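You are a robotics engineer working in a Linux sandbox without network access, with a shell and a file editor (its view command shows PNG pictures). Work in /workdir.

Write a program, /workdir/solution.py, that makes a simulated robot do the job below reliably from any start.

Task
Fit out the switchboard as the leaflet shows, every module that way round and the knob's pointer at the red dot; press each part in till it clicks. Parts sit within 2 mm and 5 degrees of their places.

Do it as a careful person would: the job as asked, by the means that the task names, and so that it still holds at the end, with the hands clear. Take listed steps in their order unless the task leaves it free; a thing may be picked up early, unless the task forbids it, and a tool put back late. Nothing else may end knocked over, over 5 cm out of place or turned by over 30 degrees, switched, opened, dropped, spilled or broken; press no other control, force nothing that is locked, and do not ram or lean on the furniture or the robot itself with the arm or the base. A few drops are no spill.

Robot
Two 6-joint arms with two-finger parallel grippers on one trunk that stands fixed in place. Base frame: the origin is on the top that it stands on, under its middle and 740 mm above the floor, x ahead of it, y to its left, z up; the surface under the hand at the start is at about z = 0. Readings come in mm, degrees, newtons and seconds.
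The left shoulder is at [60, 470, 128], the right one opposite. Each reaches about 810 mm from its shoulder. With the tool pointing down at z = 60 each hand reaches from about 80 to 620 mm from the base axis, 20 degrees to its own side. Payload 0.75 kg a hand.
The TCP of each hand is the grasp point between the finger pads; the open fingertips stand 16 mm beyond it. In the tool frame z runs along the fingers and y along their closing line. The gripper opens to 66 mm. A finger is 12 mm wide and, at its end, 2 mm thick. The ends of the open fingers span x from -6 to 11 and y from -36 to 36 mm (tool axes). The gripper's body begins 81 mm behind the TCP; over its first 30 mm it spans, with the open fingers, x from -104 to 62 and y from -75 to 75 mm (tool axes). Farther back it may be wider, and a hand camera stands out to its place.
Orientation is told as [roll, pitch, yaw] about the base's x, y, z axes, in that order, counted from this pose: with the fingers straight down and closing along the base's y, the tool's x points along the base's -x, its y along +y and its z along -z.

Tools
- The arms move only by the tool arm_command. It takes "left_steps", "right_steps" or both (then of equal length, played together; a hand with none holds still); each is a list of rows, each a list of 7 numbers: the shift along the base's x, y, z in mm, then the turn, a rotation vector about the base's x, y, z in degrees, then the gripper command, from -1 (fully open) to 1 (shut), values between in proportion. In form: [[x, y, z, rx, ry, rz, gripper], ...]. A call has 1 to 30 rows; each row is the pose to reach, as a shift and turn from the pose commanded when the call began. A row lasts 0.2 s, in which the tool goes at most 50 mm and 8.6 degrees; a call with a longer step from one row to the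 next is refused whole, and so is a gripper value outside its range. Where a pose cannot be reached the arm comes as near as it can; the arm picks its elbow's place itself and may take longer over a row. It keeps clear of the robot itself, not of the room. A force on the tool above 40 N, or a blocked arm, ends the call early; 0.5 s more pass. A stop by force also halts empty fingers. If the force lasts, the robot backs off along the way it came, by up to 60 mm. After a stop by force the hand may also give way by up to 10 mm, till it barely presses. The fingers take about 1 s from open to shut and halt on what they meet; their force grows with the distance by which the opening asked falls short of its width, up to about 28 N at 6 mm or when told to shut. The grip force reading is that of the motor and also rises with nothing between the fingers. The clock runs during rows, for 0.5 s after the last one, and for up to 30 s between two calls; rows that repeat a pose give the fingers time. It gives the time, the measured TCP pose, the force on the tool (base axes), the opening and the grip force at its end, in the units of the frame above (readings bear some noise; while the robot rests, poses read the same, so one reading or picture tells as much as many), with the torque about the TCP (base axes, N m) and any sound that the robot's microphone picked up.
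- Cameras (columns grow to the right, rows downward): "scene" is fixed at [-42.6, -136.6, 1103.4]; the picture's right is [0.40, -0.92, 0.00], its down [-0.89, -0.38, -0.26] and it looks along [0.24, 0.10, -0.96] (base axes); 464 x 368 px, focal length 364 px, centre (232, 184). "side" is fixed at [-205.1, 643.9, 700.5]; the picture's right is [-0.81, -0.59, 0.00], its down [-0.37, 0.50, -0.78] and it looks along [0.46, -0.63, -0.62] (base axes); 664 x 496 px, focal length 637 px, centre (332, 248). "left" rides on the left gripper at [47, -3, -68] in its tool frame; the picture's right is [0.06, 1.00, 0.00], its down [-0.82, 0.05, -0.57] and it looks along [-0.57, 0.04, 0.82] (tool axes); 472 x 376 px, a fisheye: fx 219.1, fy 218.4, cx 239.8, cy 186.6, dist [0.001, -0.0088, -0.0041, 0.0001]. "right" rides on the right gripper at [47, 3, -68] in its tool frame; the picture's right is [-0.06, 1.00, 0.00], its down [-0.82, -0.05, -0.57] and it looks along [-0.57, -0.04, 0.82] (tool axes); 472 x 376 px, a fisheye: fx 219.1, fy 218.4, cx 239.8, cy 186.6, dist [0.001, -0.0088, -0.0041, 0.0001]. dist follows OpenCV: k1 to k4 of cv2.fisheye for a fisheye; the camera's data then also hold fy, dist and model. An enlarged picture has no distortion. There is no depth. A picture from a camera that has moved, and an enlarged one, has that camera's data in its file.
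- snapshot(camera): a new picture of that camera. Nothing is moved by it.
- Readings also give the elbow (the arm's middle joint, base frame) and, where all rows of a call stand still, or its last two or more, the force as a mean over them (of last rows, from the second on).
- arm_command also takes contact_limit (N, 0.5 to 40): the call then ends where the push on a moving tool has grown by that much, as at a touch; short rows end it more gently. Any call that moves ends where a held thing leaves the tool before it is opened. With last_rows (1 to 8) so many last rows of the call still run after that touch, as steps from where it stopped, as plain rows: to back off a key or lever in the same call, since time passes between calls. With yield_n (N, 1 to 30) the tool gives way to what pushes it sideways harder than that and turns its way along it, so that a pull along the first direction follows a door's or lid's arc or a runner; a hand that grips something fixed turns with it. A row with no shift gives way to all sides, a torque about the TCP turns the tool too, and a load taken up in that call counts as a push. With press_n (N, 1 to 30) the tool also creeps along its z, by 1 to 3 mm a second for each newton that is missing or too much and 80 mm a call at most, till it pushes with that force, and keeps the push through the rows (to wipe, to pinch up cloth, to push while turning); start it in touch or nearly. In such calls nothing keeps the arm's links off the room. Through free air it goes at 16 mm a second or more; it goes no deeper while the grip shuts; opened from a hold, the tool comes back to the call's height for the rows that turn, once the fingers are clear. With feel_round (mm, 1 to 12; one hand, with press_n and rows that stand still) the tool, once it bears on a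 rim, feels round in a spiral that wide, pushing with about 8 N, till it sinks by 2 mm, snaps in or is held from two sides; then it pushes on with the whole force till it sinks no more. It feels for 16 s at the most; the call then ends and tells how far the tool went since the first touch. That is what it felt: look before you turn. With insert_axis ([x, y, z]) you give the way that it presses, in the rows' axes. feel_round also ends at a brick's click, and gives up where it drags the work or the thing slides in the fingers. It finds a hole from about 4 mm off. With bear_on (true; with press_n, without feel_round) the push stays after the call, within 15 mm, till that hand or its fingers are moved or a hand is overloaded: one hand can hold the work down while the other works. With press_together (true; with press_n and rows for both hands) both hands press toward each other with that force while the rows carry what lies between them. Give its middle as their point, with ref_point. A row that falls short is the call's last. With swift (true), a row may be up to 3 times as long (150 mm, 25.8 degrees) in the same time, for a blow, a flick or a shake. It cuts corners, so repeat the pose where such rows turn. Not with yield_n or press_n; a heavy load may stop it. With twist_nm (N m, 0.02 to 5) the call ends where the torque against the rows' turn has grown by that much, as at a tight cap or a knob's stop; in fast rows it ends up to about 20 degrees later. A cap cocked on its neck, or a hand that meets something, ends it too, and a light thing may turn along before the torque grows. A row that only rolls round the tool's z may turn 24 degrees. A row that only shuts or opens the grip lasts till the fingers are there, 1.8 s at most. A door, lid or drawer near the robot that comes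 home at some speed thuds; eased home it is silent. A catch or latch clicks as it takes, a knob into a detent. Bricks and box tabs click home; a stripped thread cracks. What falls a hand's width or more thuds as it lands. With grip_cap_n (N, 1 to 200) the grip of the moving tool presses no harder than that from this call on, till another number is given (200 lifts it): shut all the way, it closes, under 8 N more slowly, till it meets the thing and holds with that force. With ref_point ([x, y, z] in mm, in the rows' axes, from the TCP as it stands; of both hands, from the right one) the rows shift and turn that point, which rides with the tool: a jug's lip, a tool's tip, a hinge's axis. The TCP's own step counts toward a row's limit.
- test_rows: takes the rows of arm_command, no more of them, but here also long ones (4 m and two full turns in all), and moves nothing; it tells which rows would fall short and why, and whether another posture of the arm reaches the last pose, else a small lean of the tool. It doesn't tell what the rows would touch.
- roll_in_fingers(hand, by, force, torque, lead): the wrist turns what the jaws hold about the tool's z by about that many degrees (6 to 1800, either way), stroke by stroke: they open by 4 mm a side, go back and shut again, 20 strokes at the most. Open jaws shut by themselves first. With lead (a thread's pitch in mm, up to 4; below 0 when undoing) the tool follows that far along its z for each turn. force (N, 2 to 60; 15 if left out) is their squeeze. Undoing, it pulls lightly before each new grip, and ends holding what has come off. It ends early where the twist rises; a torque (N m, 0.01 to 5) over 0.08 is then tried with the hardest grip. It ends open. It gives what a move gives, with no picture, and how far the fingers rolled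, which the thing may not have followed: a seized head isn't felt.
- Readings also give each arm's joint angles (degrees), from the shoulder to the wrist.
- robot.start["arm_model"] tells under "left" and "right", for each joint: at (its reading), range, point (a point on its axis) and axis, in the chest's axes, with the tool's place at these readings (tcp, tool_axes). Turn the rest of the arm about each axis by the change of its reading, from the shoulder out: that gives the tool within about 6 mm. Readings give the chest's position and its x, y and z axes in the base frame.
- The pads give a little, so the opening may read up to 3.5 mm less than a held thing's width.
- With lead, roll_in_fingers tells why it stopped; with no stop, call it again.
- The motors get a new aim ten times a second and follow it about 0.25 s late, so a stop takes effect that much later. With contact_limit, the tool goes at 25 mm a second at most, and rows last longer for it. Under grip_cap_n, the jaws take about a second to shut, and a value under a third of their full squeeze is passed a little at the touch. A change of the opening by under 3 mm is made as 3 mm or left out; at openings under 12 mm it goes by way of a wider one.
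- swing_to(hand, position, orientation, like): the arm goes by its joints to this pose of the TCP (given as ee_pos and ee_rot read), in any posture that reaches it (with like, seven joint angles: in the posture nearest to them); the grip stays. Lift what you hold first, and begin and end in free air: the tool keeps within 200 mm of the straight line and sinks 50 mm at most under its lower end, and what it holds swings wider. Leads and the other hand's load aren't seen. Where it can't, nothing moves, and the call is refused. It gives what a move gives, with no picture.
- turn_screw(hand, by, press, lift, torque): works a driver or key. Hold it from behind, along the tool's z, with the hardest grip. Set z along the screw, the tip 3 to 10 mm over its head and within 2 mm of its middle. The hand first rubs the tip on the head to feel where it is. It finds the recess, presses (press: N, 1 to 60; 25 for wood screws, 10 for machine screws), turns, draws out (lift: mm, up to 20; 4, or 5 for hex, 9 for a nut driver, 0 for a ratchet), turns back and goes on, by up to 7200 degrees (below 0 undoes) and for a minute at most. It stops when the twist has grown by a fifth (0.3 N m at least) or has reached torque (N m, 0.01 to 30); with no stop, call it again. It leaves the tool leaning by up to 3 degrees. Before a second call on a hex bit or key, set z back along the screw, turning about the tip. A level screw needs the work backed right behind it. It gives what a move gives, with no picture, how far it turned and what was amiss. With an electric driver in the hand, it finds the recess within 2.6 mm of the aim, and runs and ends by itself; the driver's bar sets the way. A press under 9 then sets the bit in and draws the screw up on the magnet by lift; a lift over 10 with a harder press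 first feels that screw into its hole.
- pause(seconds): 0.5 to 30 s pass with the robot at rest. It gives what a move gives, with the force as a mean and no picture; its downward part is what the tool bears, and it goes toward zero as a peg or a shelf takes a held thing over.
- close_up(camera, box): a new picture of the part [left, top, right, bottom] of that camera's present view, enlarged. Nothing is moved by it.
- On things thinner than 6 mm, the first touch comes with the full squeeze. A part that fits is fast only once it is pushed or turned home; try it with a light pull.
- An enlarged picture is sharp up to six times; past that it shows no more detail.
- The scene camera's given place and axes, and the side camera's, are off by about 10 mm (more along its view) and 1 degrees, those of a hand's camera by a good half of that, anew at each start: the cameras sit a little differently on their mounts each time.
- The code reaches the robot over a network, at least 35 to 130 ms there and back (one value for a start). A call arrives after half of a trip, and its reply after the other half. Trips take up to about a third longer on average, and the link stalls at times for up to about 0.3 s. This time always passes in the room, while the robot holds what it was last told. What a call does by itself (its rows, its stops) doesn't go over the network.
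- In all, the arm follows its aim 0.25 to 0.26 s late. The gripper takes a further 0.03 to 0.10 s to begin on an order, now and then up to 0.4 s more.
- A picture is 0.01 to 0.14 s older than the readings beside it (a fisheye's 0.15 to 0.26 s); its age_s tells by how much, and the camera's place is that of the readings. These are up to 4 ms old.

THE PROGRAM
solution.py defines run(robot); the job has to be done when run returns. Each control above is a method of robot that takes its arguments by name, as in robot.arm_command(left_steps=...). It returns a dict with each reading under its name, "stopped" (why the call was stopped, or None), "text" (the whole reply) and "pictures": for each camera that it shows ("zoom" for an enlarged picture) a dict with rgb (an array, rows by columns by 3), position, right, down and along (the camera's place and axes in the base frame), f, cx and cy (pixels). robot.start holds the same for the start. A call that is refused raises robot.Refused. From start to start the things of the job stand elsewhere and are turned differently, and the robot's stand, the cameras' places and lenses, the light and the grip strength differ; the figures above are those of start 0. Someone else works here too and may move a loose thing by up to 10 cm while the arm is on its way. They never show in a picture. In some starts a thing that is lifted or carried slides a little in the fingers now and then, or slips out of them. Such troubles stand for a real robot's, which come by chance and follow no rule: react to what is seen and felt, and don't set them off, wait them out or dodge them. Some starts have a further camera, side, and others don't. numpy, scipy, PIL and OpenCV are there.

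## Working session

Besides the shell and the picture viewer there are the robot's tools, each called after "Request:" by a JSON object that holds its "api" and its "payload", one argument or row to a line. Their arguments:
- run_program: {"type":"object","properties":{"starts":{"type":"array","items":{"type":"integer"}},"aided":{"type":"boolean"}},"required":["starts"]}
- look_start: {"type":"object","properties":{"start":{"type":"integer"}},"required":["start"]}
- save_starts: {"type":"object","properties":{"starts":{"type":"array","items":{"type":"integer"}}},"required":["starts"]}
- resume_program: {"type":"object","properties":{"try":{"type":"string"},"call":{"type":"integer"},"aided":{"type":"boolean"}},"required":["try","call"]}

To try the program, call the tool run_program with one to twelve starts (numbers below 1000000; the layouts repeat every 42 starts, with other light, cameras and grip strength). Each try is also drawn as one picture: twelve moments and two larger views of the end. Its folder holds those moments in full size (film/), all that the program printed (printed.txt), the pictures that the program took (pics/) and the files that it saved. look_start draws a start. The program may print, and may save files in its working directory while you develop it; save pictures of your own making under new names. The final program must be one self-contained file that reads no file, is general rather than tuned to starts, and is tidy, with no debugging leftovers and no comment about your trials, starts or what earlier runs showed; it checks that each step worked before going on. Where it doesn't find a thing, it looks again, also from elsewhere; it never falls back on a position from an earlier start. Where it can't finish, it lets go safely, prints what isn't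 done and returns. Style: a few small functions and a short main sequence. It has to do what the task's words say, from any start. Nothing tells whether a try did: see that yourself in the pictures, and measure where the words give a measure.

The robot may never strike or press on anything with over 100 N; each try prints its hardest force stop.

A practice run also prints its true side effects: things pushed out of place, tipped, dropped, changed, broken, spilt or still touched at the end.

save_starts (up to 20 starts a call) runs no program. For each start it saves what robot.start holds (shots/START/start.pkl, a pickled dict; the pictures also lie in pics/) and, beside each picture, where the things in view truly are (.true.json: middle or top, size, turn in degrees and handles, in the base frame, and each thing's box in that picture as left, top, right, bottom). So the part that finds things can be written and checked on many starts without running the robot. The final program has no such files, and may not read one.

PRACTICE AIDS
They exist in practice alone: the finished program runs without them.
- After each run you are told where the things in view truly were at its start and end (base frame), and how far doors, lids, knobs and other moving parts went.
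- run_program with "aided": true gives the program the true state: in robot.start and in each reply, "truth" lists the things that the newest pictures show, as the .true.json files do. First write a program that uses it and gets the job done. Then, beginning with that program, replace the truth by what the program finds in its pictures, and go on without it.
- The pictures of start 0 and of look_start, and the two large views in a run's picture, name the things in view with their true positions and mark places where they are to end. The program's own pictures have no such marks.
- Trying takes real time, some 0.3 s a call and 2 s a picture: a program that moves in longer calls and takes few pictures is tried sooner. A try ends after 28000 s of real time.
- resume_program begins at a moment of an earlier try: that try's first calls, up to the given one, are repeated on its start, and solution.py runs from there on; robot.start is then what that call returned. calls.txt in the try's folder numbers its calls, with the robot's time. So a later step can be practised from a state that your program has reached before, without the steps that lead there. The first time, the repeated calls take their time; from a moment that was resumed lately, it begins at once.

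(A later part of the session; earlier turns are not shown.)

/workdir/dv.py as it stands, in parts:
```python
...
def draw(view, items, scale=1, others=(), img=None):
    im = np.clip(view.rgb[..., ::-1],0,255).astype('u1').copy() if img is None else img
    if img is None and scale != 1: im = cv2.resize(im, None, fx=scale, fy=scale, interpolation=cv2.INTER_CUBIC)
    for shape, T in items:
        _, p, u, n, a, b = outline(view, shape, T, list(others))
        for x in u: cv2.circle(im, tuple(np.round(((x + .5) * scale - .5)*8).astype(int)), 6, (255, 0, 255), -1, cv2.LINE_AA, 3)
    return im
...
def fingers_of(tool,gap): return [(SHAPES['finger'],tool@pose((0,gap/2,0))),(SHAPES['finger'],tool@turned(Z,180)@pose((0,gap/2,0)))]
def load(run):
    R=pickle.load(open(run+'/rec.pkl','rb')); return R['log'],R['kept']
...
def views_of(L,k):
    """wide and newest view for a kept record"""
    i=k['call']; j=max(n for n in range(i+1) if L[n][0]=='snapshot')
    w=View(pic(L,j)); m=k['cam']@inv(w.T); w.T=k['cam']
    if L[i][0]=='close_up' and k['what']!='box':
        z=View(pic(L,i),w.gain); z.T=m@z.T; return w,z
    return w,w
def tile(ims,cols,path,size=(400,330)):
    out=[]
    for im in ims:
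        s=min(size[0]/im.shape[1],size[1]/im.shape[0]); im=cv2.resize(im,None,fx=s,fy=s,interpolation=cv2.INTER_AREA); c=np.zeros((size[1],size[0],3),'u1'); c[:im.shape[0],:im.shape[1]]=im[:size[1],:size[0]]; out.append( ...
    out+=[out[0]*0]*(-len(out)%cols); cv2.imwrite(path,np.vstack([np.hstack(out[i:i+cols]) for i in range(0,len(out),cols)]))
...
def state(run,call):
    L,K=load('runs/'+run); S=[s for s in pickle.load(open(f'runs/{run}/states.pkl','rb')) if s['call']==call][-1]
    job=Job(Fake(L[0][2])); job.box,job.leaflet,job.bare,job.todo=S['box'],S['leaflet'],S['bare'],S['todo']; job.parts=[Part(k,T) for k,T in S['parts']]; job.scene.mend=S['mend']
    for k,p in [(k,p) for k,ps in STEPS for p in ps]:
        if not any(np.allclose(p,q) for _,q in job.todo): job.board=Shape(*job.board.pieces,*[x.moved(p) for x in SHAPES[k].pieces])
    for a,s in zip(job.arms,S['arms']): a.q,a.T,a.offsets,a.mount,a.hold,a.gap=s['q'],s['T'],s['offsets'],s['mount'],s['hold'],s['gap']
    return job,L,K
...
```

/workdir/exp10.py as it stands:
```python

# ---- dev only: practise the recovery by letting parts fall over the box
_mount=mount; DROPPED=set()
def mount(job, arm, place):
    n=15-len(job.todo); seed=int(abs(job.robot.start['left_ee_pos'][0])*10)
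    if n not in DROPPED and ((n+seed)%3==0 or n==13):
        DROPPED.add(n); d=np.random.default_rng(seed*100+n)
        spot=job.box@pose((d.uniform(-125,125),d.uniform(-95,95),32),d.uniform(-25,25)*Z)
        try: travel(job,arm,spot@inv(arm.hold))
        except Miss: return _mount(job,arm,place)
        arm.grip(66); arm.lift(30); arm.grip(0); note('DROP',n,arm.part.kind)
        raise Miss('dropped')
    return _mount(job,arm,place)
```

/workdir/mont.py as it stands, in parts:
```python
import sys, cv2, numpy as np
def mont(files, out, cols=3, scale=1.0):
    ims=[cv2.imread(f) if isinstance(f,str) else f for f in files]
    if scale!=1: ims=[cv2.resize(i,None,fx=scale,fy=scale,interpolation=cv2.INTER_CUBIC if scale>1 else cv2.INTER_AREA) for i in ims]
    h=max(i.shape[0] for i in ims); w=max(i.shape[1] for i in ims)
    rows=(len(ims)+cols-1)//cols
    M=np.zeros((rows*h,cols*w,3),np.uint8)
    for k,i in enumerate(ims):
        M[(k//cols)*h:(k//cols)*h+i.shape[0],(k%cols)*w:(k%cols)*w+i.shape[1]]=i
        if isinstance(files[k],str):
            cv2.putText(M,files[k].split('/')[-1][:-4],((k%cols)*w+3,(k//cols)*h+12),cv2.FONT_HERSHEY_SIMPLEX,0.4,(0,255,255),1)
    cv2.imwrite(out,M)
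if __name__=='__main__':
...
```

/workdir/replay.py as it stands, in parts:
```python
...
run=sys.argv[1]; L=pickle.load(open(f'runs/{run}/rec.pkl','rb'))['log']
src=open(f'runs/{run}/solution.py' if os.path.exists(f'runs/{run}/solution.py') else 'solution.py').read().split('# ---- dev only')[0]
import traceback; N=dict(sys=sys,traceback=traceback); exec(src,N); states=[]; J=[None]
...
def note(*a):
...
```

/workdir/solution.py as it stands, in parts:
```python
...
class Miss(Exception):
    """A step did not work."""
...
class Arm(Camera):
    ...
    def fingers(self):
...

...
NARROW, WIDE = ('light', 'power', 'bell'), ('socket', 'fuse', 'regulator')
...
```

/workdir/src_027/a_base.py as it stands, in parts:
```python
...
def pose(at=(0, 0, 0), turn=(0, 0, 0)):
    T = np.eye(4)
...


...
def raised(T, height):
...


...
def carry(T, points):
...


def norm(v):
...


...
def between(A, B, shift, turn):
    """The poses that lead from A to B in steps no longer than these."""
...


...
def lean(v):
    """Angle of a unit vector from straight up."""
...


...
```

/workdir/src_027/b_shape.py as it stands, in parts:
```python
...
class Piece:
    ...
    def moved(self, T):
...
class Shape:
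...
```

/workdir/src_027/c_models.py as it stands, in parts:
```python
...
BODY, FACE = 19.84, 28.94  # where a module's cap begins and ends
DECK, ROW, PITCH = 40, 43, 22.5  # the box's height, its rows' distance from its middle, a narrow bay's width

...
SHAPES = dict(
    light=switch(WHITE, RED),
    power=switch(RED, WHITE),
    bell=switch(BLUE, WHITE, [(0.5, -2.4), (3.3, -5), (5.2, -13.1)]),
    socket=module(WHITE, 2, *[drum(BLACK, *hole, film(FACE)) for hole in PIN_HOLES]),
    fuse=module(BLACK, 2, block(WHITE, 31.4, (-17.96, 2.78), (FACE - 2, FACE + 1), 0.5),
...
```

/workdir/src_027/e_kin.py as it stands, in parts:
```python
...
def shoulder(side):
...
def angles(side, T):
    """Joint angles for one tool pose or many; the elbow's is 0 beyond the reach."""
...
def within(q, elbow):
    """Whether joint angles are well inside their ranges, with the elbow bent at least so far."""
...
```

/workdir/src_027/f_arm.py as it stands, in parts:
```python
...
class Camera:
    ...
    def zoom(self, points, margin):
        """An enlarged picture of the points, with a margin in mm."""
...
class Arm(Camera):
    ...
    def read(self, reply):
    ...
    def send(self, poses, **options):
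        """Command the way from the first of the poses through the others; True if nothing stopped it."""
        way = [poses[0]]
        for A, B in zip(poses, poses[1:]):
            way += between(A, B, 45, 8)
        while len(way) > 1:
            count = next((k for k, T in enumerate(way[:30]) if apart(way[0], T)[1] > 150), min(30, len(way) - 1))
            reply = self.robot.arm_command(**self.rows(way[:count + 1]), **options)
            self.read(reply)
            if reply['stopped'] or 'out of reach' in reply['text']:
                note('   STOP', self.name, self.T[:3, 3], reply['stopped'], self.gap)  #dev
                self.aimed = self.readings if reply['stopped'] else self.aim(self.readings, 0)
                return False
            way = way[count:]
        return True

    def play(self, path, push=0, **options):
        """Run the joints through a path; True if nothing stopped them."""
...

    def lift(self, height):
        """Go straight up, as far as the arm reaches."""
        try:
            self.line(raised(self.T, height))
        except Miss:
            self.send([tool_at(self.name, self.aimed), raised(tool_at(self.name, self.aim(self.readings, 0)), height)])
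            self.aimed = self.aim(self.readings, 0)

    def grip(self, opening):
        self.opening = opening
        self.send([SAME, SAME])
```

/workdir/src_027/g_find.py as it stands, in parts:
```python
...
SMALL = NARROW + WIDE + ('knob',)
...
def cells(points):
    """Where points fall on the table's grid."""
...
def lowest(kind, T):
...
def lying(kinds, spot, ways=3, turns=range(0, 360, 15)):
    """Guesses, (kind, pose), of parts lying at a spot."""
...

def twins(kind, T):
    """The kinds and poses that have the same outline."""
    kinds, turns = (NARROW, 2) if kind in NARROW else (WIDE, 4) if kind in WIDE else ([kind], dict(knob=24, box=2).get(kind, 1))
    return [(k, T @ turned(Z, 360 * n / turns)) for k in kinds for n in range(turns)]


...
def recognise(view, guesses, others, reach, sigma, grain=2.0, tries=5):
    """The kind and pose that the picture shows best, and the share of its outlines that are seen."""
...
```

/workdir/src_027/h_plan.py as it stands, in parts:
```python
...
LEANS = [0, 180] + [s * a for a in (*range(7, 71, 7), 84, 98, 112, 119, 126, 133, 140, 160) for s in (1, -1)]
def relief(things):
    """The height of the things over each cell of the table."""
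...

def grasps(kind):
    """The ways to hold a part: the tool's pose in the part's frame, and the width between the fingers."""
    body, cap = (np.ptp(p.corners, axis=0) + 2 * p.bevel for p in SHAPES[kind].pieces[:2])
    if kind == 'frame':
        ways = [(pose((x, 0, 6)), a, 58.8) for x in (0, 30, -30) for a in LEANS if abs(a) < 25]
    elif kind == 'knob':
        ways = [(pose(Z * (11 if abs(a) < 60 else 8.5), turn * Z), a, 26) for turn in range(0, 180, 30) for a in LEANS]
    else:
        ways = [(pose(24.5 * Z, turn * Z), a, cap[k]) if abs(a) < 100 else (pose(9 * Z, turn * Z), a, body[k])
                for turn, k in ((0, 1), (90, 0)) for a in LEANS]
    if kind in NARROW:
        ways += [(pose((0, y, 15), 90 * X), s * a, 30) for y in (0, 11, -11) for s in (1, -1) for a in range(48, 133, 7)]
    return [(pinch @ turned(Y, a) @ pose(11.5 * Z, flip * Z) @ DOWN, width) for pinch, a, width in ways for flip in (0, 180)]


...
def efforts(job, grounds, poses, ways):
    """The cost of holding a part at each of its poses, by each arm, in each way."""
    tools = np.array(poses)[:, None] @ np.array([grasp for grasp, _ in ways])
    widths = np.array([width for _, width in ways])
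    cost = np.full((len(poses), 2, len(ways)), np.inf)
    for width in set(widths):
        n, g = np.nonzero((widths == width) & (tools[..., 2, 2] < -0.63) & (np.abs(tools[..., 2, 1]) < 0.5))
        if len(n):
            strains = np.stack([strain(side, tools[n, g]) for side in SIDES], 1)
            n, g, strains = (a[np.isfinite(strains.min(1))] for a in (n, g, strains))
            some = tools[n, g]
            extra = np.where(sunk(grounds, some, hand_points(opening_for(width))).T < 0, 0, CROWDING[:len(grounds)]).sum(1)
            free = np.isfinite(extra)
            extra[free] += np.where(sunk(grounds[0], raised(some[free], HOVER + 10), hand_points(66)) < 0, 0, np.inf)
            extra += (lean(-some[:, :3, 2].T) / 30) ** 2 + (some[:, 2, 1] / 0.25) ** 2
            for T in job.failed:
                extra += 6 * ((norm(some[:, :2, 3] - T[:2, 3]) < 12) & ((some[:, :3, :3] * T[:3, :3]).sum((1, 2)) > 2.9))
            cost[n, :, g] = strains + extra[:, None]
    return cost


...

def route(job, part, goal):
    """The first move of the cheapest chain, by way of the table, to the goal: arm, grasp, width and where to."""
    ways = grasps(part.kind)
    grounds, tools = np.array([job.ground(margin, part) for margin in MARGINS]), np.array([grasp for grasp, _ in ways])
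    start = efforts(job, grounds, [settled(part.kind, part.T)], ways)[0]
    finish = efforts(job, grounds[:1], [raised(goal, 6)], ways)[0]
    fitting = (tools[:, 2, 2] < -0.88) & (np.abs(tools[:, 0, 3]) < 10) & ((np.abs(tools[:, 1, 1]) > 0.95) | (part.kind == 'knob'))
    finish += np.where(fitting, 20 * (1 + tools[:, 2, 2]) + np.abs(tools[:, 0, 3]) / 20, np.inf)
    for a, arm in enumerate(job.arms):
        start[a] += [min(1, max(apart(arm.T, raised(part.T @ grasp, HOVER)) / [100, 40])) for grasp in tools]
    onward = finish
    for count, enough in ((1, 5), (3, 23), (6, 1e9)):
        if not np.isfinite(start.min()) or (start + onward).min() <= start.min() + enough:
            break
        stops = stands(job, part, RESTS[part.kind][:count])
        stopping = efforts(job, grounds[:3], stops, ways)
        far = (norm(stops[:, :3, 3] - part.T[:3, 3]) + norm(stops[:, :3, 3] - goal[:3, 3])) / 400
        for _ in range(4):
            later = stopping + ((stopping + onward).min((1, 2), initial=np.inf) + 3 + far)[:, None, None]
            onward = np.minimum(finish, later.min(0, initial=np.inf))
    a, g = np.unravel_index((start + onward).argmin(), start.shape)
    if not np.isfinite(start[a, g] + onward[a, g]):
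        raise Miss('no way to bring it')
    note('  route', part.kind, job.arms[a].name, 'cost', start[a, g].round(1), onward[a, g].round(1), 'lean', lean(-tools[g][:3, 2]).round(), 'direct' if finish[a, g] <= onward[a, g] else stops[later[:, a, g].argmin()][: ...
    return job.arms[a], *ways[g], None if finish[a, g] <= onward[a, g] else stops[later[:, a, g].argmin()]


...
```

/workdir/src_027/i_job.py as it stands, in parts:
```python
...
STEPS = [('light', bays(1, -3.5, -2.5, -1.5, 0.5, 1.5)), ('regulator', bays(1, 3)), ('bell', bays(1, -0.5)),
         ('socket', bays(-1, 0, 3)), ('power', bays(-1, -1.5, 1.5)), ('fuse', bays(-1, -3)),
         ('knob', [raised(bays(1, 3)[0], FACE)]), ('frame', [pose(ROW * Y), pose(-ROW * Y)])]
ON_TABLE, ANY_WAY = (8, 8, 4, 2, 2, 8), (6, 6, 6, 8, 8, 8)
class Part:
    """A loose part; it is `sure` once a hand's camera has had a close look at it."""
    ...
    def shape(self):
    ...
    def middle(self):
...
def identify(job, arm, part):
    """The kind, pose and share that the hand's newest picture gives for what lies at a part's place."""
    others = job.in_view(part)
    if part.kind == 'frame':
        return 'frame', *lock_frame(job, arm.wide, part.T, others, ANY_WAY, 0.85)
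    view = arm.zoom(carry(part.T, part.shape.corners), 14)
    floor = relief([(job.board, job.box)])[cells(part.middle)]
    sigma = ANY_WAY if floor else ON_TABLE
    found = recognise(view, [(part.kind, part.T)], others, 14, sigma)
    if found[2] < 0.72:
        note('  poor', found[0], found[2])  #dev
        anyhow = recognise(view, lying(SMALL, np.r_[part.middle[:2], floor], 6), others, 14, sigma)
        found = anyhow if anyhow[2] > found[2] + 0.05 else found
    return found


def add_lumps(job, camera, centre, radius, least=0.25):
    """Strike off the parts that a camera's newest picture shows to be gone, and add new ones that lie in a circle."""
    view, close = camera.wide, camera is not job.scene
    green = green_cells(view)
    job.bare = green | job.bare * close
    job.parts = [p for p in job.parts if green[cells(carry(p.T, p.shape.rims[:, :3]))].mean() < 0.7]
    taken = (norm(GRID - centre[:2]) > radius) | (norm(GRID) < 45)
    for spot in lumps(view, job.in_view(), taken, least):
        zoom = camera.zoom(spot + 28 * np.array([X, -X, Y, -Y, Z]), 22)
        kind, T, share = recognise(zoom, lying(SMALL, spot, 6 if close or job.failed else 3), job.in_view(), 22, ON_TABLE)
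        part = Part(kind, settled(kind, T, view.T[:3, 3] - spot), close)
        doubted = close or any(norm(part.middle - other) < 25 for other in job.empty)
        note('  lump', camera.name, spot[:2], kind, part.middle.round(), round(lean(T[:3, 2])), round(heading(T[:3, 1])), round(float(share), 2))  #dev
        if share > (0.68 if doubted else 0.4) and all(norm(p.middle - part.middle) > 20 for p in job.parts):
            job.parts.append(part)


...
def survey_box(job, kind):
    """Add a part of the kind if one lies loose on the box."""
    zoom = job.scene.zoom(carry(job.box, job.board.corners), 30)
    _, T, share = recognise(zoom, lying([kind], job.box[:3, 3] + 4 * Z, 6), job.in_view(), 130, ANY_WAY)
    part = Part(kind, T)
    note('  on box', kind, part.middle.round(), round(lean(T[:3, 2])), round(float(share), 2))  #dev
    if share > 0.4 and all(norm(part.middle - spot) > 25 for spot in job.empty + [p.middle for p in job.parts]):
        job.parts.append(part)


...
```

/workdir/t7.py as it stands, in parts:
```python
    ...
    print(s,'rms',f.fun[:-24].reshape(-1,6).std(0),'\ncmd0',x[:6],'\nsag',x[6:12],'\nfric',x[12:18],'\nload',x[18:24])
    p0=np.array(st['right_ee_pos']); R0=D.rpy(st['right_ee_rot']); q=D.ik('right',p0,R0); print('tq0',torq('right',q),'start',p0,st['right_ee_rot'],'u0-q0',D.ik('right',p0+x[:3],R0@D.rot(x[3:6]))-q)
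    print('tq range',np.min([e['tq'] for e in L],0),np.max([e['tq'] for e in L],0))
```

View /workdir/v/a.png

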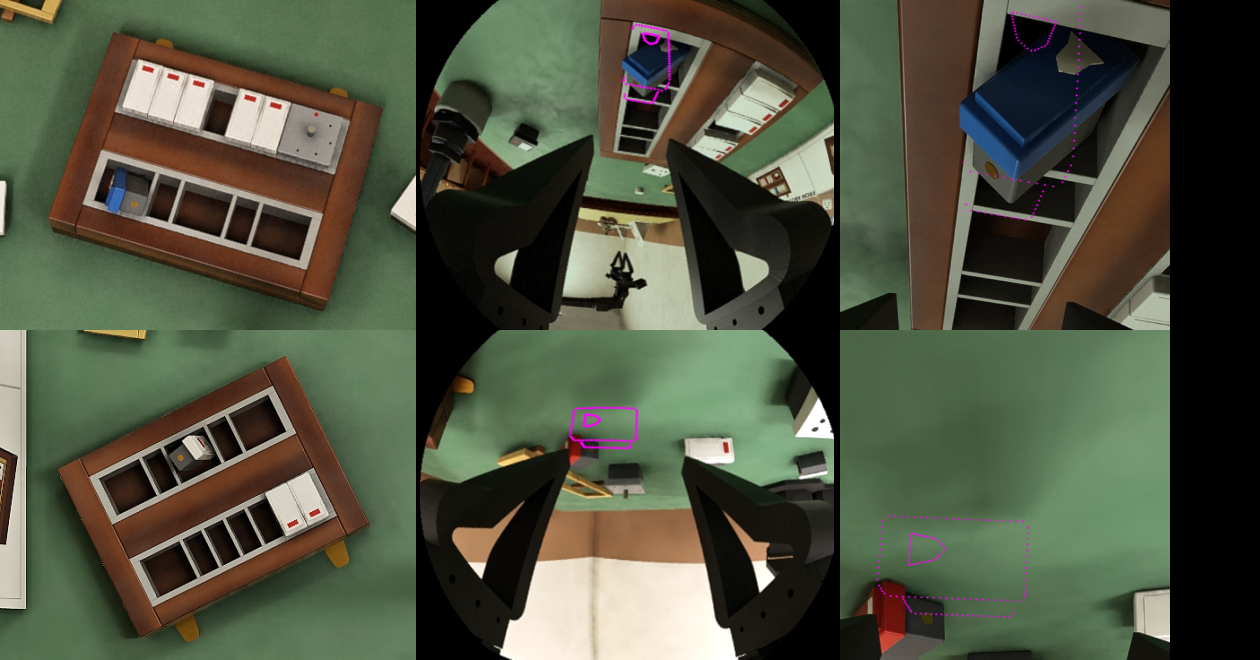

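```bash
cd /workdir; python3 - <<'E'
from dv import *
L,K=load('runs/027_start92')
for c in (1036,1037,1038,1041,1043,1044,1045,1051,1130,1135,1140):
    n,k,r=L[c]
    if n=='arm_command': print(c,list(k)[0][:5],np.round(r['right_ee_pos']),np.round(r['right_joint angles']),np.round(r['left_joint angles']), r['text'][:0])
    else: print(c,n,r['text'][:150].replace('\n',' '))
print(L[0][2]['arm_model']['right'])
E
python3 - <<'E'
def sub(f,a,b,n=1):
    s=open('src/'+f).read(); assert s.count(a)==n,(f,a,s.count(a)); open('src/'+f,'w').write(s.replace(a,b))
sub('i_job.py','''    view = arm.zoom(carry(part.T, part.shape.corners), 14)
    floor = relief([(job.board, job.box)])[cells(part.middle)]
    sigma = ANY_WAY if floor else ON_TABLE
    found = recognise(view, [(part.kind, part.T)], others, 14, sigma)
    if found[2] < 0.72:
        note('  poor', found[0], found[2])  #dev
        anyhow = recognise(view, lying(SMALL, np.r_[part.middle[:2], floor], 6), others, 14, sigma)
        found = anyhow if anyhow[2] > found[2] + 0.05 else found
    return found
''','''    under = relief([(job.board, job.box)])[cells(part.middle)]
    floors, sigma = ((under, DECK - DEPTH), ANY_WAY) if under else ((0,), ON_TABLE)
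    corners = carry(part.T, part.shape.corners)
    view = arm.zoom(np.r_[corners, corners - (under - floors[-1]) * Z], 14)
    found = recognise(view, [(part.kind, part.T)], others, 14, sigma)
    for floor in floors:
        if found[2] < 0.72:
            note('  poor', found[0], found[2])  #dev
            anyhow = recognise(view, lying(SMALL, np.r_[part.middle[:2], floor], 6), others, 14, sigma)
            found = anyhow if anyhow[2] > found[2] + 0.05 else found
    return found
''')
sub('c_models.py',"DECK, ROW, PITCH = 40, 43, 22.5  # the box's height, its rows' distance from its middle, a narrow bay's width","DECK, ROW = 40, 43  # the box's height, and its rows' distance from its middle\nPITCH, DEPTH = 22.5, 23  # of a narrow bay")
sub('h_plan.py','''if abs(a) < 25]
''','''if abs(a) < 25]
        ways += [(pose((x, 0, 6), 90 * Z), a, 12) for x in (97, -97) for a in LEANS if abs(a) < 45]
''')
sub('h_plan.py',"(some[:, 2, 1] / 0.25) ** 2\n","(some[:, 2, 1] / 0.25) ** 2 + 8 * (width < 15)\n")
E
(timeout 560 python3 replay.py 027_start91 660 & timeout 560 python3 replay.py 027_start88 270 & wait) 2>&1 | cut -c1-300
```

```text
1036 right [ 162. -343.   67.] [ 53. -25.   0. 147.  -2.  64.   5.] [-19. -15.   0. 105.  -2.  92.  -1.] 
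1037 test_rows every row is in reach
1038 right [232.  63.  93.] [ 73.  56.   0.  26.  -4. 104. -13.] [-19. -15.   0. 105.  -2.  92.  -1.] 
1041 right [232.  64. 123.] [ 73.  58.   0.  15.  -4. 111. -14.] [-19. -15.   0. 105.  -2.  92.  -1.] 
1043 right [232.  64. 123.] [ 73.  60.   0.  12.  -4. 112. -14.] [-19. -15.   0. 105.  -2.  92.  -1.] 
1044 test_rows every row is in reach
1045 right [ 543. -620.  272.] [-16.  49.   0.   1.  -4. 127.  -4.] [-19. -15.   0. 105.  -2.  92.  -1.] 
1051 right [ 535. -619.  306.] [-16.  45.   0.   2.  -5. 126.  -6.] [-19. -15.   0. 105.  -2.  92.  -1.] 
1130 right [ 533. -626.  298.] [-17.  46.   0.   2.  -4. 127.  -4.] [-19. -15.   0. 105.  -2.  92.  -1.] 
1135 test_rows right hand would fall short: row 2, 3, 4, 5, 6, 7, 8, 9, 10, 11, 12, 13, 14, 15, 16, 17, 18, 19, 20, 21, 22, 23 (row 2: joint 3 at its end (1 is at th
1140 test_rows every row is in reach
{'at': [51.42, 14.72, 0.0, 71.48, 0.07, 94.52, 51.33], 'range': [[-175.0, 175.0], [-104.0, 70.0], [0.0, 0.0], [2.0, 178.0], [-175.0, 175.0], [-105.0, 126.0], [-175.0, 175.0]], 'point': [[60.0, -470.0, -48.0], [60.0, -470.0, 0.0], [60.0, -470.0, 0.0], [143.5, -365.4, 275.1], [267.9, -209.4, 288.3], [330.1, -131.4, 294.9], [329.2, -132.3, 190.2]], 'axis': [[0.0, 0.0, 1.0], [-0.7817, 0.6236, 0.0], [0.0, 0.0, 0.0], [-0.7817, 0.6236, 0.0], [0.6222, 0.78, 0.0662], [-0.7818, 0.6235, 0.0013], [-0.0089, -0.0091, -0.9999]], 'slides': [False, False, False, False, False, False, False], 'tcp': [328.4, -133.2, 95.2], 'tool_axes': [[-1.0, -0.0009, 0.0081], [-0.001, 1.0, -0.0091], [-0.0081, -0.0091, -0.9999]]}
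diverged at 81 arm_command test_rows
027_start91 [(78, 'MISS stopped o')]
diverged at 252 arm_command test_rows
027_start88 [(249, 'MISS stopped o')]
```

```bash
cd /workdir; python3 - <<'E'
s=open('src/f_arm.py').read(); i=s.index('    def lift(self'); j=s.index('    def grip(self')
open('src/f_arm.py','w').write(s[:i]+'''    def lift(self, height):
        """Go straight up; at the end of the reach, swing up from the shoulder."""
        path = angles(self.name, np.array(between(self.T, raised(self.T, height), 30, 7)))
        if not within(path[-1], 20):
            swing = np.degrees(height / norm((self.T[:3, 3] - shoulder(self.name))[:2]))
            path = self.q - np.outer(np.linspace(0, swing, 4)[1:], np.eye(6)[1])
        self.play(path)

'''+s[j:])
s=open('replay.py').read()
s=s.replace(".read().split('# ---- dev only')[0]",".read().split('# ---- dev only'); src=src[0]+''.join('#'+x for x in src[2:])")
open('replay.py','w').write(s)
E
(timeout 570 python3 replay.py 027_start91 655 & timeout 570 python3 replay.py 027_start88 270 & wait) 2>&1 | cut -c1-300
```

```text
027_start88 [(252, 'MISS dropped '), (264, 'MISS it is not')]
027_start91 [(81, 'MISS dropped '), (192, 'MISS the hand '), (355, 'MISS it is not'), (399, 'MISS dropped '), (641, 'MISS dropped '), (653, 'MISS it is not')]
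```

```bash
cd /workdir; awk '$1>=400 && $1<=3400' runs/027_start88/notes.txt | grep "on box\|inspect\|MISS" | cut -c1-90 | sed -n 14,26p; cat > a40.py <<'E'
from dv import *
class Cam:
    def __init__(s,w,z,k): s.wide,s.z,s.k=w,z,k
    def zoom(s,*a): return s.z
ims=[]
for run,c0,lo,kind in (('91',653,645,'bell'),('88',264,560,'light')):
    job,L,K=state('027_start'+run,c0)
    if run=='88':
        for k,p in [(k,p) for k,ps in STEPS for p in ps][2:4]: job.board=Shape(*job.board.pieces,*[x.moved(p) for x in SHAPES[k].pieces])
    n=0
    for k in K:
        if k['call']>lo and k['what']=='inspect' and k['share']<0.55 and n<3 and norm((k['T'][:3,3]-job.box[:3,3])[:2])<120:
            n+=1; w,z=views_of(L,k); mid=dict(bell=(263,105,66),light=(368,-106,64))[kind]
            part=Part(kind,pose(mid)@pose(turn=80*X)@pose(-SHAPES[kind].middle)); job.in_view=lambda p=None: [(job.board,job.box)]+fingers_of(k['tool'],k['gap'])
            t=time.time(); kk,T,s=identify(job,Cam(w,z,k),part); print(run,k['call'],kk,carry(T,SHAPES[kk].middle),round(lean(T[:3,2])),round(s,2),round(lowest(kk,T)),round(time.time()-t,1))
            ims.append(draw(z,[(SHAPES[kk],T)]))
            if s>0.55:
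                part.kind,part.T=kk,T; job.parts=[part]
                try: route(job,part,job.box@job.todo[0][1])
                except Miss as m: print(m)
tile(ims,6,'v/a.png',(260,260))
E
python3 a40.py | grep -v poor
```

```text
1337   on box light [ 368. -106.   63.] 79 0.30
1455 MISS not found 
1471   on box light [ 368. -106.   63.] 79 0.31
1589 MISS not found 
1606   on box light [ 368. -106.   63.] 79 0.31
1713 MISS not found 
1729   on box light [ 368. -106.   63.] 79 0.31
1839 MISS not found 
1855   on box light [ 368. -106.   63.] 79 0.31
1971 MISS not found 
1987   on box light [ 368. -106.   63.] 79 0.31
2102 MISS not found 
2119   on box light [ 368. -106.   63.] 79 0.31
91 653 bell [267.66 110.5   35.9 ] 80 0.34 14 5.6
91 751 bell [263.2  110.15  37.59] 77 0.38 15 4.3
91 898 bell [266.88 109.54  38.83] 79 0.28 17 5.4
```

View /workdir/v/a.png

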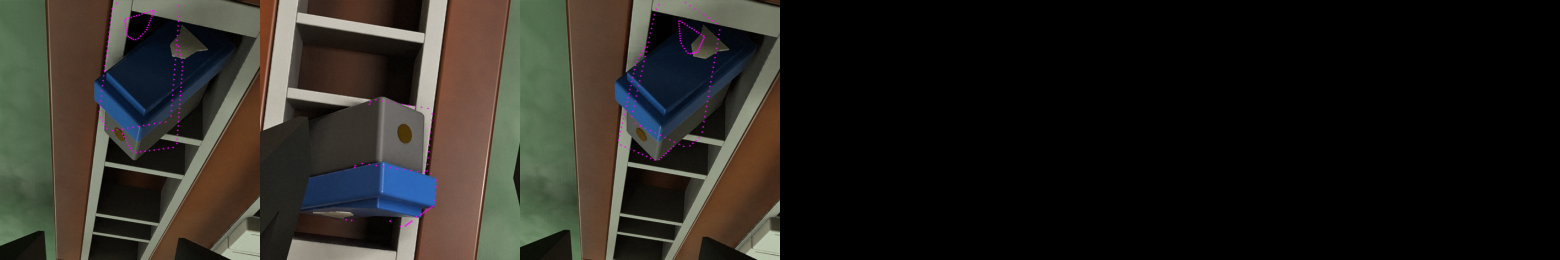

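```bash
cd /workdir; grep -h "on box" runs/02[236]_*/notes.txt | grep -v frame | awk '{print $NF}' | sort -n | tr '\n' ' '; echo; python3 - <<'E'
def sub(f,a,b,n=1):
    s=open('src/'+f).read(); assert s.count(a)==n,(f,a,s.count(a)); open('src/'+f,'w').write(s.replace(a,b))
s=open('src/i_job.py').read(); i=s.index("    under = relief([(job.board, job.box)])[cells(part.middle)]"); j=s.index('def add_lumps')
open('src/i_job.py','w').write(s[:i]+'''    floor, corners = relief([(job.board, job.box)])[cells(part.middle)], carry(part.T, part.shape.corners)
    spot, sigma = np.r_[part.middle[:2], 0], ANY_WAY if floor else ON_TABLE
    view = arm.zoom(np.r_[corners, corners - 0.5 * floor * Z], 14)
    found = recognise(view, [(part.kind, part.T)], others, 14, sigma)
    for height in (None, floor + 15, DECK) if floor else [None]:
        if found[2] < 0.72:
            note('  poor', found[0], found[2])  #dev
            guesses = tumbled(part.kind, spot + height * Z) if height else lying(SMALL, spot + floor * Z, 6)
            anyhow = recognise(view, guesses, others, 14, sigma)
            found = anyhow if anyhow[2] > found[2] + 0.05 else found
    return found


'''+s[j:])
sub('c_models.py',"DECK, ROW = 40, 43  # the box's height, and its rows' distance from its middle\nPITCH, DEPTH = 22.5, 23  # of a narrow bay","DECK, ROW, PITCH = 40, 43, 22.5  # the box's height, its rows' distance from its middle, a narrow bay's width")
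sub('g_find.py','''def twins(''','''def tumbled(kind, middle):
    """Guesses of a part that is turned any way about its middle."""
    turns = Rotation.random(1500, 0).as_rotvec(degrees=True)
    return [(kind, pose(middle, turn) @ pose(-SHAPES[kind].middle)) for turn in turns]


def twins(''')
E
python3 a40.py | grep -v poor
```

```text
0.00 0.00 0.00 0.00 0.00 0.00 0.00 0.00 0.00 0.00 0.00 0.00 0.00 0.00 0.00 0.00 0.00 0.00 0.00 0.00 0.00 0.00 0.00 0.00 0.00 0.00 0.00 0.00 0.02 0.09 0.12 0.18 0.19 0.45 0.50 0.54 
91 653 bell [272.63 108.35  38.19] 78 0.96 15 8.5
no way to bring it
91 751 bell [268.77 108.41  37.59] 82 0.63 13 7.6
no way to bring it
91 898 bell [272.6  108.54  38.23] 78 0.96 15 8.6
no way to bring it
```

View /workdir/v/a.png

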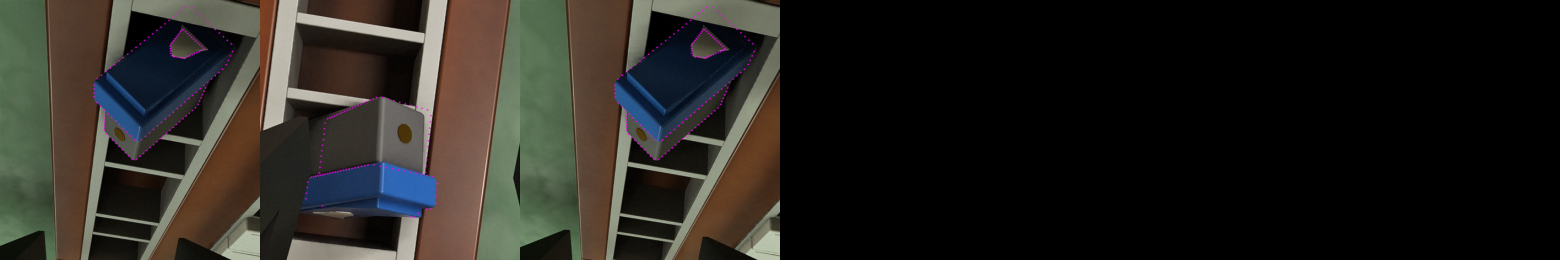

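```bash
cd /workdir; python3 - <<'E'
def sub(f,a,b,n=1):
    s=open('src/'+f).read(); assert s.count(a)==n,(f,a,s.count(a)); open('src/'+f,'w').write(s.replace(a,b))
sub('h_plan.py',"        ways += [(pose((x, 0, 6), 90 * Z), a, 12) for x in (97, -97) for a in LEANS if abs(a) < 45]\n","")
sub('h_plan.py'," + 8 * (width < 15)\n","\n")
sub('h_plan.py','''def grasps(kind):
    """The ways to hold a part: the tool's pose in the part's frame, and the width between the fingers."""''','''def grasps(kind, by_ends):
    """The ways to hold a part: the tool's pose in the part's frame, and the width between the fingers."""''')
sub('h_plan.py','''    return [(pinch @''','''    if by_ends and kind in NARROW:
        ways += [(pose((0, y, 15), 90 * X), a, 30) for y in (17, -17) for a in LEANS]
        ways += [(pose((0, y, 24.5), 90 * Z), a, cap[0]) for y in (17, -17) for a in LEANS]
    if by_ends and kind == 'frame':
        ways += [(pose((x, 0, 6), 90 * Z), a, 12) for x in (97, -97) for a in LEANS if abs(a) < 45]
    return [(pinch @''')
sub('h_plan.py',"def route(job, part, goal):","def route(job, part, goal, by_ends=False):")
sub('h_plan.py',"ways = grasps(part.kind)","ways = grasps(part.kind, by_ends)")
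sub('h_plan.py',"""        raise Miss('no way to bring it')
""","""        if by_ends:
            raise Miss('no way to bring it')
        return route(job, part, goal, True)
""")
sub('i_job.py',"if share > 0.4 and all(norm(part.middle - spot)","if share > 0.25 and all(norm(part.middle - spot)")
E
python3 a40.py | grep -v poor; ./make.sh dev; sed -i 's/(n+seed)%3==0 or n==13/(n+seed)%3==0 or n==13 or n==14/' exp10.py; cat exp10.py >> solution.py
```

```text
91 653 bell [272.63 108.35  38.19] 78 0.96 15 8.7
  route bell left cost 2.00 14.50 lean 90.00 [165.85 138.     8.9 ]
91 751 bell [268.77 108.41  37.59] 82 0.63 13 8.5
  route bell left cost 3.00 13.20 lean 90.00 [165.85  99.     8.9 ]
91 898 bell [272.6  108.54  38.23] 78 0.96 15 9.6
  route bell left cost 2.00 14.50 lean 90.00 [165.85 138.     8.9 ]
1609 solution.py
```

Request:
{"api": "run_program", "payload": {
  "starts": [87,88,91,93,92,95,97],
  "aided": true
}}

```text
start 87: the program ran to its end; ended at 1752 s after 1244 calls; force stops 1, the hardest at 41 N; side effects: none; picture: runs/028_start87/film.png
truly, at the start (base frame, mm): switch box middle [374.0, -63.0, 20.0], turned -4.0 degrees; light switch module middle [122.0, -161.0, 10.0], turned 85.0 degrees; light switch module middle [375.0, 95.0, 10.0], turned 64.0 degrees; light switch module middle [74.0, 234.0, 10.0], turned -122.0 degrees; bell push module middle [343.0, -331.0, 15.0], turned -91.0 degrees; light switch module middle [90.0, 13.0, 10.0], turned -72.0 degrees; light switch module middle [159.0, -227.0, 10.0], turned -119.0 degrees; fan regulator module middle [344.0, 197.0, 20.0], turned 32.0 degrees; fuse module middle [72.0, -272.0, 15.0], turned -10.0 degrees; power switch module middle [190.0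, 213.0, 10.0], turned 160.0 degrees; socket module middle [305.0, -227.0, 15.0], turned -90.0 degrees; power switch module middle [191.0, -381.0, 10.0], turned -159.0 degrees; socket module middle [210.0, 125.0, 15.0], turned 107.0 degrees; regulator knob middle [321.0, -420.0, 9.0], turned 79.0 degrees; cover frame middle [492.0, 265.0, 9.0], turned -87.0 degrees; cover frame middle [440.0, -324.0, 12.0], turned -103.0 degrees
truly, at the end (base frame, mm): switch box middle [374.0, -62.0, 20.0], turned -4.0 degrees; light switch module middle [343.0, -27.0, 35.0], turned -5.0 degrees; light switch module middle [321.0, -26.0, 35.0], turned -4.0 degrees; light switch module middle [298.0, -24.0, 35.0], turned -5.0 degrees; bell push module middle [365.0, -30.0, 35.0], turned -5.0 degrees; light switch module middle [410.0, -33.0, 35.0], turned -4.0 degrees; light switch module middle [388.0, -31.0, 35.0], turned -4.0 degrees; fan regulator module middle [444.0, -36.0, 40.0], turned -4.0 degrees; fuse module middle [303.0, -111.0, 35.0], turned -4.0 degrees; power switch module middle [336.0, -114.0, 35.0], turned -4.0 degrees; socket module middle [437.0, -121.0, 35.0], turned -4.0 degrees; power switch module middle [404.0, -118.0, 35.0], turned -5.0 degrees; socket module middle [370.0, -116.0, 35.0], turned -4.0 degrees; regulator knob middle [444.0, -36.0, 58.0], turned -4.0 degrees; cover frame middle [370.0, -116.0, 44.0], turned -5.0 degrees; cover frame middle [377.0, -30.0, 44.0], turned 176.0 degrees
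Not sure that it is home: frame
real 2557 cpu 246 fitted 15 misses 9

start 88: the program ran to its end; ended at 1623 s after 1139 calls; force stops 0; side effects: none; picture: runs/028_start88/film.png
truly, at the start (base frame, mm): switch box middle [352.0, -57.0, 20.0], turned 26.0 degrees; light switch module middle [233.0, -249.0, 10.0], turned 4.0 degrees; light switch module middle [294.0, 140.0, 10.0], turned 65.0 degrees; light switch module middle [101.0, 267.0, 10.0], turned -63.0 degrees; bell push module middle [322.0, -320.0, 10.0], turned 95.0 degrees; light switch module middle [83.0, 97.0, 10.0], turned -108.0 degrees; light switch module middle [290.0, -418.0, 10.0], turned -143.0 degrees; fan regulator module middle [349.0, 268.0, 20.0], turned -101.0 degrees; fuse module middle [43.0, -110.0, 15.0], turned -7.0 degrees; power switch module middle [369.0, 188.0, 10.0], turned 120.0 degrees; socket module middle [356.0, -259.0, 15.0], turned -96.0 degrees; power switch module middle [75.0, -268.0, 10.0], turned -27.0 degrees; socket module middle [161.0, 138.0, 15.0], turned 180.0 degrees; regulator knob middle [245.0, -310.0, 9.0], turned -28.0 degrees; cover frame middle [443.0, 255.0, 12.0], turned -91.0 degrees; cover frame middle [442.0, -325.0, 12.0], turned -98.0 degrees
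truly, at the end (base frame, mm): switch box middle [352.0, -58.0, 20.0], turned 27.0 degrees; light switch module middle [287.0, -54.0, 35.0], turned 26.0 degrees; light switch module middle [348.0, -24.0, 35.0], turned 26.0 degrees; light switch module middle [368.0, -14.0, 35.0], turned 26.0 degrees; bell push module middle [328.0, -34.0, 35.0], turned 26.0 degrees; light switch module middle [308.0, -44.0, 35.0], turned 27.0 degrees; light switch module middle [267.0, -64.0, 35.0], turned 27.0 degrees; fan regulator module middle [398.0, 1.0, 40.0], turned 27.0 degrees; fuse module middle [316.0, -136.0, 35.0], turned 26.0 degrees; power switch module middle [406.0, -91.0, 35.0], turned 27.0 degrees; socket module middle [376.0, -106.0, 35.0], turned 26.0 degrees; power switch module middle [346.0, -121.0, 35.0], turned 26.0 degrees; socket module middle [437.0, -76.0, 35.0], turned 26.0 degrees; regulator knob middle [398.0, 1.0, 58.0], turned 27.0 degrees; cover frame middle [338.0, -29.0, 44.0], turned -154.0 degrees; cover frame middle [376.0, -106.0, 44.0], turned -154.0 degrees
real 2337 cpu 238 fitted 15 misses 6

start 91: the program ran to its end; ended at 2239 s after 1331 calls; force stops 0; side effects: none; picture: runs/028_start91/film.png
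truly, at the start (base frame, mm): switch box middle [331.0, 50.0, 20.0], turned -90.0 degrees; light switch module middle [170.0, -73.0, 10.0], turned -41.0 degrees; light switch module middle [350.0, 254.0, 15.0], turned -61.0 degrees; light switch module middle [29.0, 206.0, 10.0], turned 24.0 degrees; bell push module middle [277.0, -202.0, 10.0], turned 12.0 degrees; light switch module middle [139.0, 98.0, 10.0], turned 14.0 degrees; light switch module middle [244.0, -268.0, 10.0], turned 94.0 degrees; fan regulator module middle [266.0, 316.0, 20.0], turned 176.0 degrees; fuse module middle [89.0, -90.0, 15.0], turned 47.0 degrees; power switch module middle [291.0, 372.0, 10.0], turned -88.0 degrees; socket module middle [339.0, -128.0, 15.0], turned 71.0 degrees; power switch module middle [169.0, -302.0, 10.0], turned -65.0 degrees; socket module middle [228.0, 231.0, 15.0], turned -73.0 degrees; regulator knob middle [346.0, -375.0, 9.0], turned 84.0 degrees; cover frame middle [446.0, 331.0, 12.0], turned -92.0 degrees; cover frame middle [445.0, -230.0, 12.0], turned -97.0 degrees
truly, at the end (base frame, mm): switch box middle [331.0, 49.0, 20.0], turned -90.0 degrees; light switch module middle [363.0, 38.0, 35.0], turned -90.0 degrees; light switch module middle [362.0, 106.0, 35.0], turned -90.0 degrees; light switch module middle [363.0, 128.0, 35.0], turned -90.0 degrees; bell push module middle [363.0, 61.0, 35.0], turned -90.0 degrees; light switch module middle [363.0, 83.0, 35.0], turned -90.0 degrees; light switch module middle [363.0, 16.0, 35.0], turned -90.0 degrees; fan regulator module middle [363.0, -18.0, 40.0], turned -90.0 degrees; fuse module middle [277.0, 117.0, 35.0], turned -90.0 degrees; power switch module middle [276.0,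 83.0, 35.0], turned -91.0 degrees; socket module middle [277.0, -18.0, 35.0], turned -90.0 degrees; power switch module middle [277.0, 16.0, 35.0], turned -90.0 degrees; socket module middle [277.0, 49.0, 35.0], turned -90.0 degrees; regulator knob middle [363.0, -18.0, 58.0], turned -90.0 degrees; cover frame middle [277.0, 49.0, 44.0], turned -90.0 degrees; cover frame middle [363.0, 49.0, 44.0], turned -90.0 degrees
real 3380 cpu 591 fitted 15 misses 7

start 93: the program ran to its end; ended at 2076 s after 1215 calls; force stops 0; side effects: none; picture: runs/028_start93/film.png
truly, at the start (base frame, mm): switch box middle [329.0, -12.0, 20.0], turned -101.0 degrees; light switch module middle [110.0, -140.0, 15.0], turned -76.0 degrees; light switch module middle [299.0, 167.0, 15.0], turned -86.0 degrees; light switch module middle [118.0, 150.0, 10.0], turned 54.0 degrees; bell push module middle [243.0, -327.0, 15.0], turned -81.0 degrees; light switch module middle [1.0, 129.0, 10.0], turned -4.0 degrees; light switch module middle [244.0, -228.0, 15.0], turned -118.0 degrees; fan regulator module middle [233.0, 305.0, 20.0], turned -64.0 degrees; fuse module middle [-22.0, -122.0, 15.0], turned 2.0 degrees; power switch module middle [93.0, 331.0, 10.0], turned 30.0 degrees; socket module middle [313.0, -207.0, 15.0], turned -71.0 degrees; power switch module middle [153.0, -337.0, 10.0], turned -36.0 degrees; socket module middle [220.0, 182.0, 15.0], turned 4.0 degrees; regulator knob middle [250.0, -379.0, 9.0], turned -96.0 degrees; cover frame middle [391.0, 294.0, 12.0], turned -86.0 degrees; cover frame middle [417.0, -290.0, 8.0], turned -102.0 degrees
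truly, at the end (base frame, mm): switch box middle [329.0, -12.0, 20.0], turned -101.0 degrees; light switch module middle [359.0, -29.0, 35.0], turned -101.0 degrees; light switch module middle [376.0, 59.0, 35.0], turned -101.0 degrees; light switch module middle [371.0, 37.0, 35.0], turned -101.0 degrees; bell push module middle [363.0, -7.0, 35.0], turned -101.0 degrees; light switch module middle [367.0, 15.0, 35.0], turned -101.0 degrees; light switch module middle [354.0, -51.0, 35.0], turned -101.0 degrees; fan regulator module middle [348.0, -84.0, 40.0], turned -101.0 degrees; fuse module middle [289.0, 64.0, 35.0], turned -101.0 degrees; power switch module middle [282.0, 31.0, 35.0], turned -101.0 degrees; socket module middle [263.0, -68.0, 35.0], turned -101.0 degrees; power switch module middle [270.0, -35.0, 35.0], turned -101.0 degrees; socket module middle [276.0, -2.0, 35.0], turned -101.0 degrees; regulator knob middle [348.0, -84.0, 58.0], turned -101.0 degrees; cover frame middle [361.0, -18.0, 44.0], turned -101.0 degrees; cover frame middle [226.0, 43.0, 25.0], turned -111.0 degrees
Not done: frame
real 3224 cpu 647 fitted 14 misses 33

start 92: the program ran to its end; ended at 2381 s after 2331 calls; force stops 0; side effects: none; picture: runs/028_start92/film.png
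truly, at the start (base frame, mm): switch box middle [231.0, 0.0, 20.0], turned -90.0 degrees; light switch module middle [156.0, -164.0, 10.0], turned -176.0 degrees; light switch module middle [230.0, 170.0, 10.0], turned -119.0 degrees; light switch module middle [92.0, 242.0, 10.0], turned -133.0 degrees; bell push module middle [237.0, -297.0, 15.0], turned -87.0 degrees; light switch module middle [82.0, 162.0, 10.0], turned 174.0 degrees; light switch module middle [140.0, -259.0, 10.0], turned 160.0 degrees; fan regulator module middle [261.0, 323.0, 20.0], turned 177.0 degrees; fuse module middle [70.0, -126.0, 15.0], turned -5.0 degrees; power switch module middle [153.0, 317.0, 10.0], turned 140.0 degrees; socket module middle [262.0, -228.0, 15.0], turned 103.0 degrees; power switch module middle [-54.0, -207.0, 10.0], turned 45.0 degrees; socket module middle [88.0, 51.0, 15.0], turned -162.0 degrees; regulator knob middle [159.0, -348.0, 9.0], turned -135.0 degrees; cover frame middle [387.0, 259.0, 8.0], turned -101.0 degrees; cover frame middle [352.0, -298.0, 12.0], turned -88.0 degrees
truly, at the end (base frame, mm): switch box middle [231.0, 0.0, 20.0], turned -90.0 degrees; light switch module middle [263.0, 33.0, 35.0], turned -90.0 degrees; light switch module middle [179.0, 62.0, 37.0], turned 83.0 degrees; light switch module middle [263.0, 79.0, 35.0], turned -90.0 degrees; bell push module middle [237.0, -297.0, 15.0], turned -87.0 degrees; light switch module middle [263.0, 56.0, 35.0], turned -90.0 degrees; light switch module middle [263.0, -12.0, 35.0], turned -90.0 degrees; fan regulator module middle [261.0, 323.0, 20.0], turned 177.0 degrees; fuse module middle [70.0, -126.0, 15.0], turned -5.0 degrees; power switch module middle [153.0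, 317.0, 10.0], turned 140.0 degrees; socket module middle [262.0, -228.0, 15.0], turned 103.0 degrees; power switch module middle [-54.0, -207.0, 10.0], turned 45.0 degrees; socket module middle [88.0, 51.0, 15.0], turned -162.0 degrees; regulator knob middle [159.0, -348.0, 9.0], turned -135.0 degrees; cover frame middle [387.0, 259.0, 8.0], turned -101.0 degrees; cover frame middle [352.0, -298.0, 12.0], turned -88.0 degrees
Not done: light, regulator, bell, socket, socket, power, power, fuse, knob, frame, frame
real 3640 cpu 810 fitted 4 misses 62

start 95: the program ran to its end; ended at 4133 s after 2783 calls; force stops 0; side effects: none; picture: runs/028_start95/film.png
truly, at the start (base frame, mm): switch box middle [195.0, 24.0, 20.0], turned -175.0 degrees; light switch module middle [142.0, -166.0, 10.0], turned -128.0 degrees; light switch module middle [223.0, 212.0, 10.0], turned -3.0 degrees; light switch module middle [5.0, 322.0, 10.0], turned -35.0 degrees; bell push module middle [103.0, -233.0, 15.0], turned -96.0 degrees; light switch module middle [-22.0, 132.0, 10.0], turned 135.0 degrees; light switch module middle [201.0, -223.0, 15.0], turned -90.0 degrees; fan regulator module middle [181.0, 324.0, 20.0], turned -86.0 degrees; fuse module middle [-41.0, -165.0, 15.0], turned -108.0 degrees; power switch module middle [106.0, 300.0, 15.0], turned -76.0 degrees; socket module middle [233.0, -130.0, 15.0], turned -13.0 degrees; power switch module middle [-53.0, -226.0, 15.0], turned -87.0 degrees; socket module middle [101.0, 215.0, 15.0], turned -87.0 degrees; regulator knob middle [172.0, -307.0, 9.0], turned -47.0 degrees; cover frame middle [289.0, 278.0, 12.0], turned -87.0 degrees; cover frame middle [305.0, -295.0, 12.0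], turned -81.0 degrees
truly, at the end (base frame, mm): switch box middle [194.0, 24.0, 20.0], turned -175.0 degrees; light switch module middle [231.0, -5.0, 35.0], turned -174.0 degrees; light switch module middle [121.0, 66.0, 37.0], turned 95.0 degrees; light switch module middle [276.0, 0.0, 35.0], turned -175.0 degrees; bell push module middle [103.0, -233.0, 15.0], turned -96.0 degrees; light switch module middle [253.0, -2.0, 36.0], turned -175.0 degrees; light switch module middle [186.0, -9.0, 35.0], turned -175.0 degrees; fan regulator module middle [181.0, 324.0, 20.0], turned -86.0 degrees; fuse module middle [-41.0, -165.0, 15.0], turned -108.0 degrees; power switch module middle [106.0, 300.0, 15.0], turned -76.0 degrees; socket module middle [233.0, -130.0, 15.0], turned -13.0 degrees; power switch module middle [-53.0, -226.0, 15.0], turned -87.0 degrees; socket module middle [101.0, 215.0, 15.0], turned -87.0 degrees; regulator knob middle [172.0, -307.0, 9.0], turned -47.0 degrees; cover frame middle [289.0, 278.0, 12.0], turned -87.0 degrees; cover frame middle [305.0, -295.0, 12.0], turned -81.0 degrees
Not done: light, regulator, bell, socket, socket, power, power, fuse, knob, frame, frame
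real 6367 cpu 1864 fitted 4 misses 52

start 97: the program ran to its end; ended at 1310 s after 940 calls; force stops 0; side effects: none; picture: runs/028_start97/film.png
truly, at the start (base frame, mm): switch box middle [213.0, -37.0, 20.0], turned -171.0 degrees; light switch module middle [395.0, -138.0, 15.0], turned -69.0 degrees; light switch module middle [333.0, 145.0, 10.0], turned -165.0 degrees; light switch module middle [29.0, 157.0, 10.0], turned -170.0 degrees; bell push module middle [356.0, -332.0, 15.0], turned -103.0 degrees; light switch module middle [110.0, 194.0, 10.0], turned -33.0 degrees; light switch module middle [253.0, -260.0, 15.0], turned -86.0 degrees; fan regulator module middle [324.0, 307.0, 20.0], turned 149.0 degrees; fuse module middle [170.0, -243.0, 15.0], turned -101.0 degrees; power switch module middle [230.0, 298.0, 10.0], turned 107.0 degrees; socket module middle [356.0, -244.0, 15.0], turned 141.0 degrees; power switch module middle [21.0, -252.0, 10.0], turned 63.0 degrees; socket module middle [230.0, 162.0, 15.0], turned -106.0 degrees; regulator knob middle [295.0, -410.0, 9.0], turned 132.0 degrees; cover frame middle [440.0, 126.0, 10.0], turned -99.0 degrees; cover frame middle [529.0, -327.0, 4.0], turned -73.0 degrees
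truly, at the end (base frame, mm): switch box middle [213.0, -37.0, 20.0], turned -172.0 degrees; light switch module middle [251.0, -64.0, 35.0], turned -172.0 degrees; light switch module middle [206.0, -70.0, 35.0], turned -172.0 degrees; light switch module middle [273.0, -60.0, 35.0], turned -172.0 degrees; bell push module middle [229.0, -67.0, 35.0], turned -172.0 degrees; light switch module middle [295.0, -57.0, 35.0], turned -172.0 degrees; light switch module middle [184.0, -74.0, 35.0], turned -172.0 degrees; fan regulator module middle [151.0, -79.0, 40.0], turned -172.0 degrees; fuse module middle [272.0, 26.0, 35.0], turned -172.0 degrees; power switch module middle [238.0, 21.0, 35.0], turned -171.0 degrees; socket module middle [138.0, 6.0, 35.0], turned -171.0 degrees; power switch module middle [171.0, 11.0, 35.0], turned -171.0 degrees; socket module middle [205.0, 16.0, 35.0], turned -172.0 degrees; regulator knob middle [151.0, -79.0, 58.0], turned -171.0 degrees; cover frame middle [205.0, 16.0, 44.0], turned -172.0 degrees; cover frame middle [217.0, -69.0, 44.0], turned 9.0 degrees
real 1855 cpu 143 fitted 15 misses 4
```

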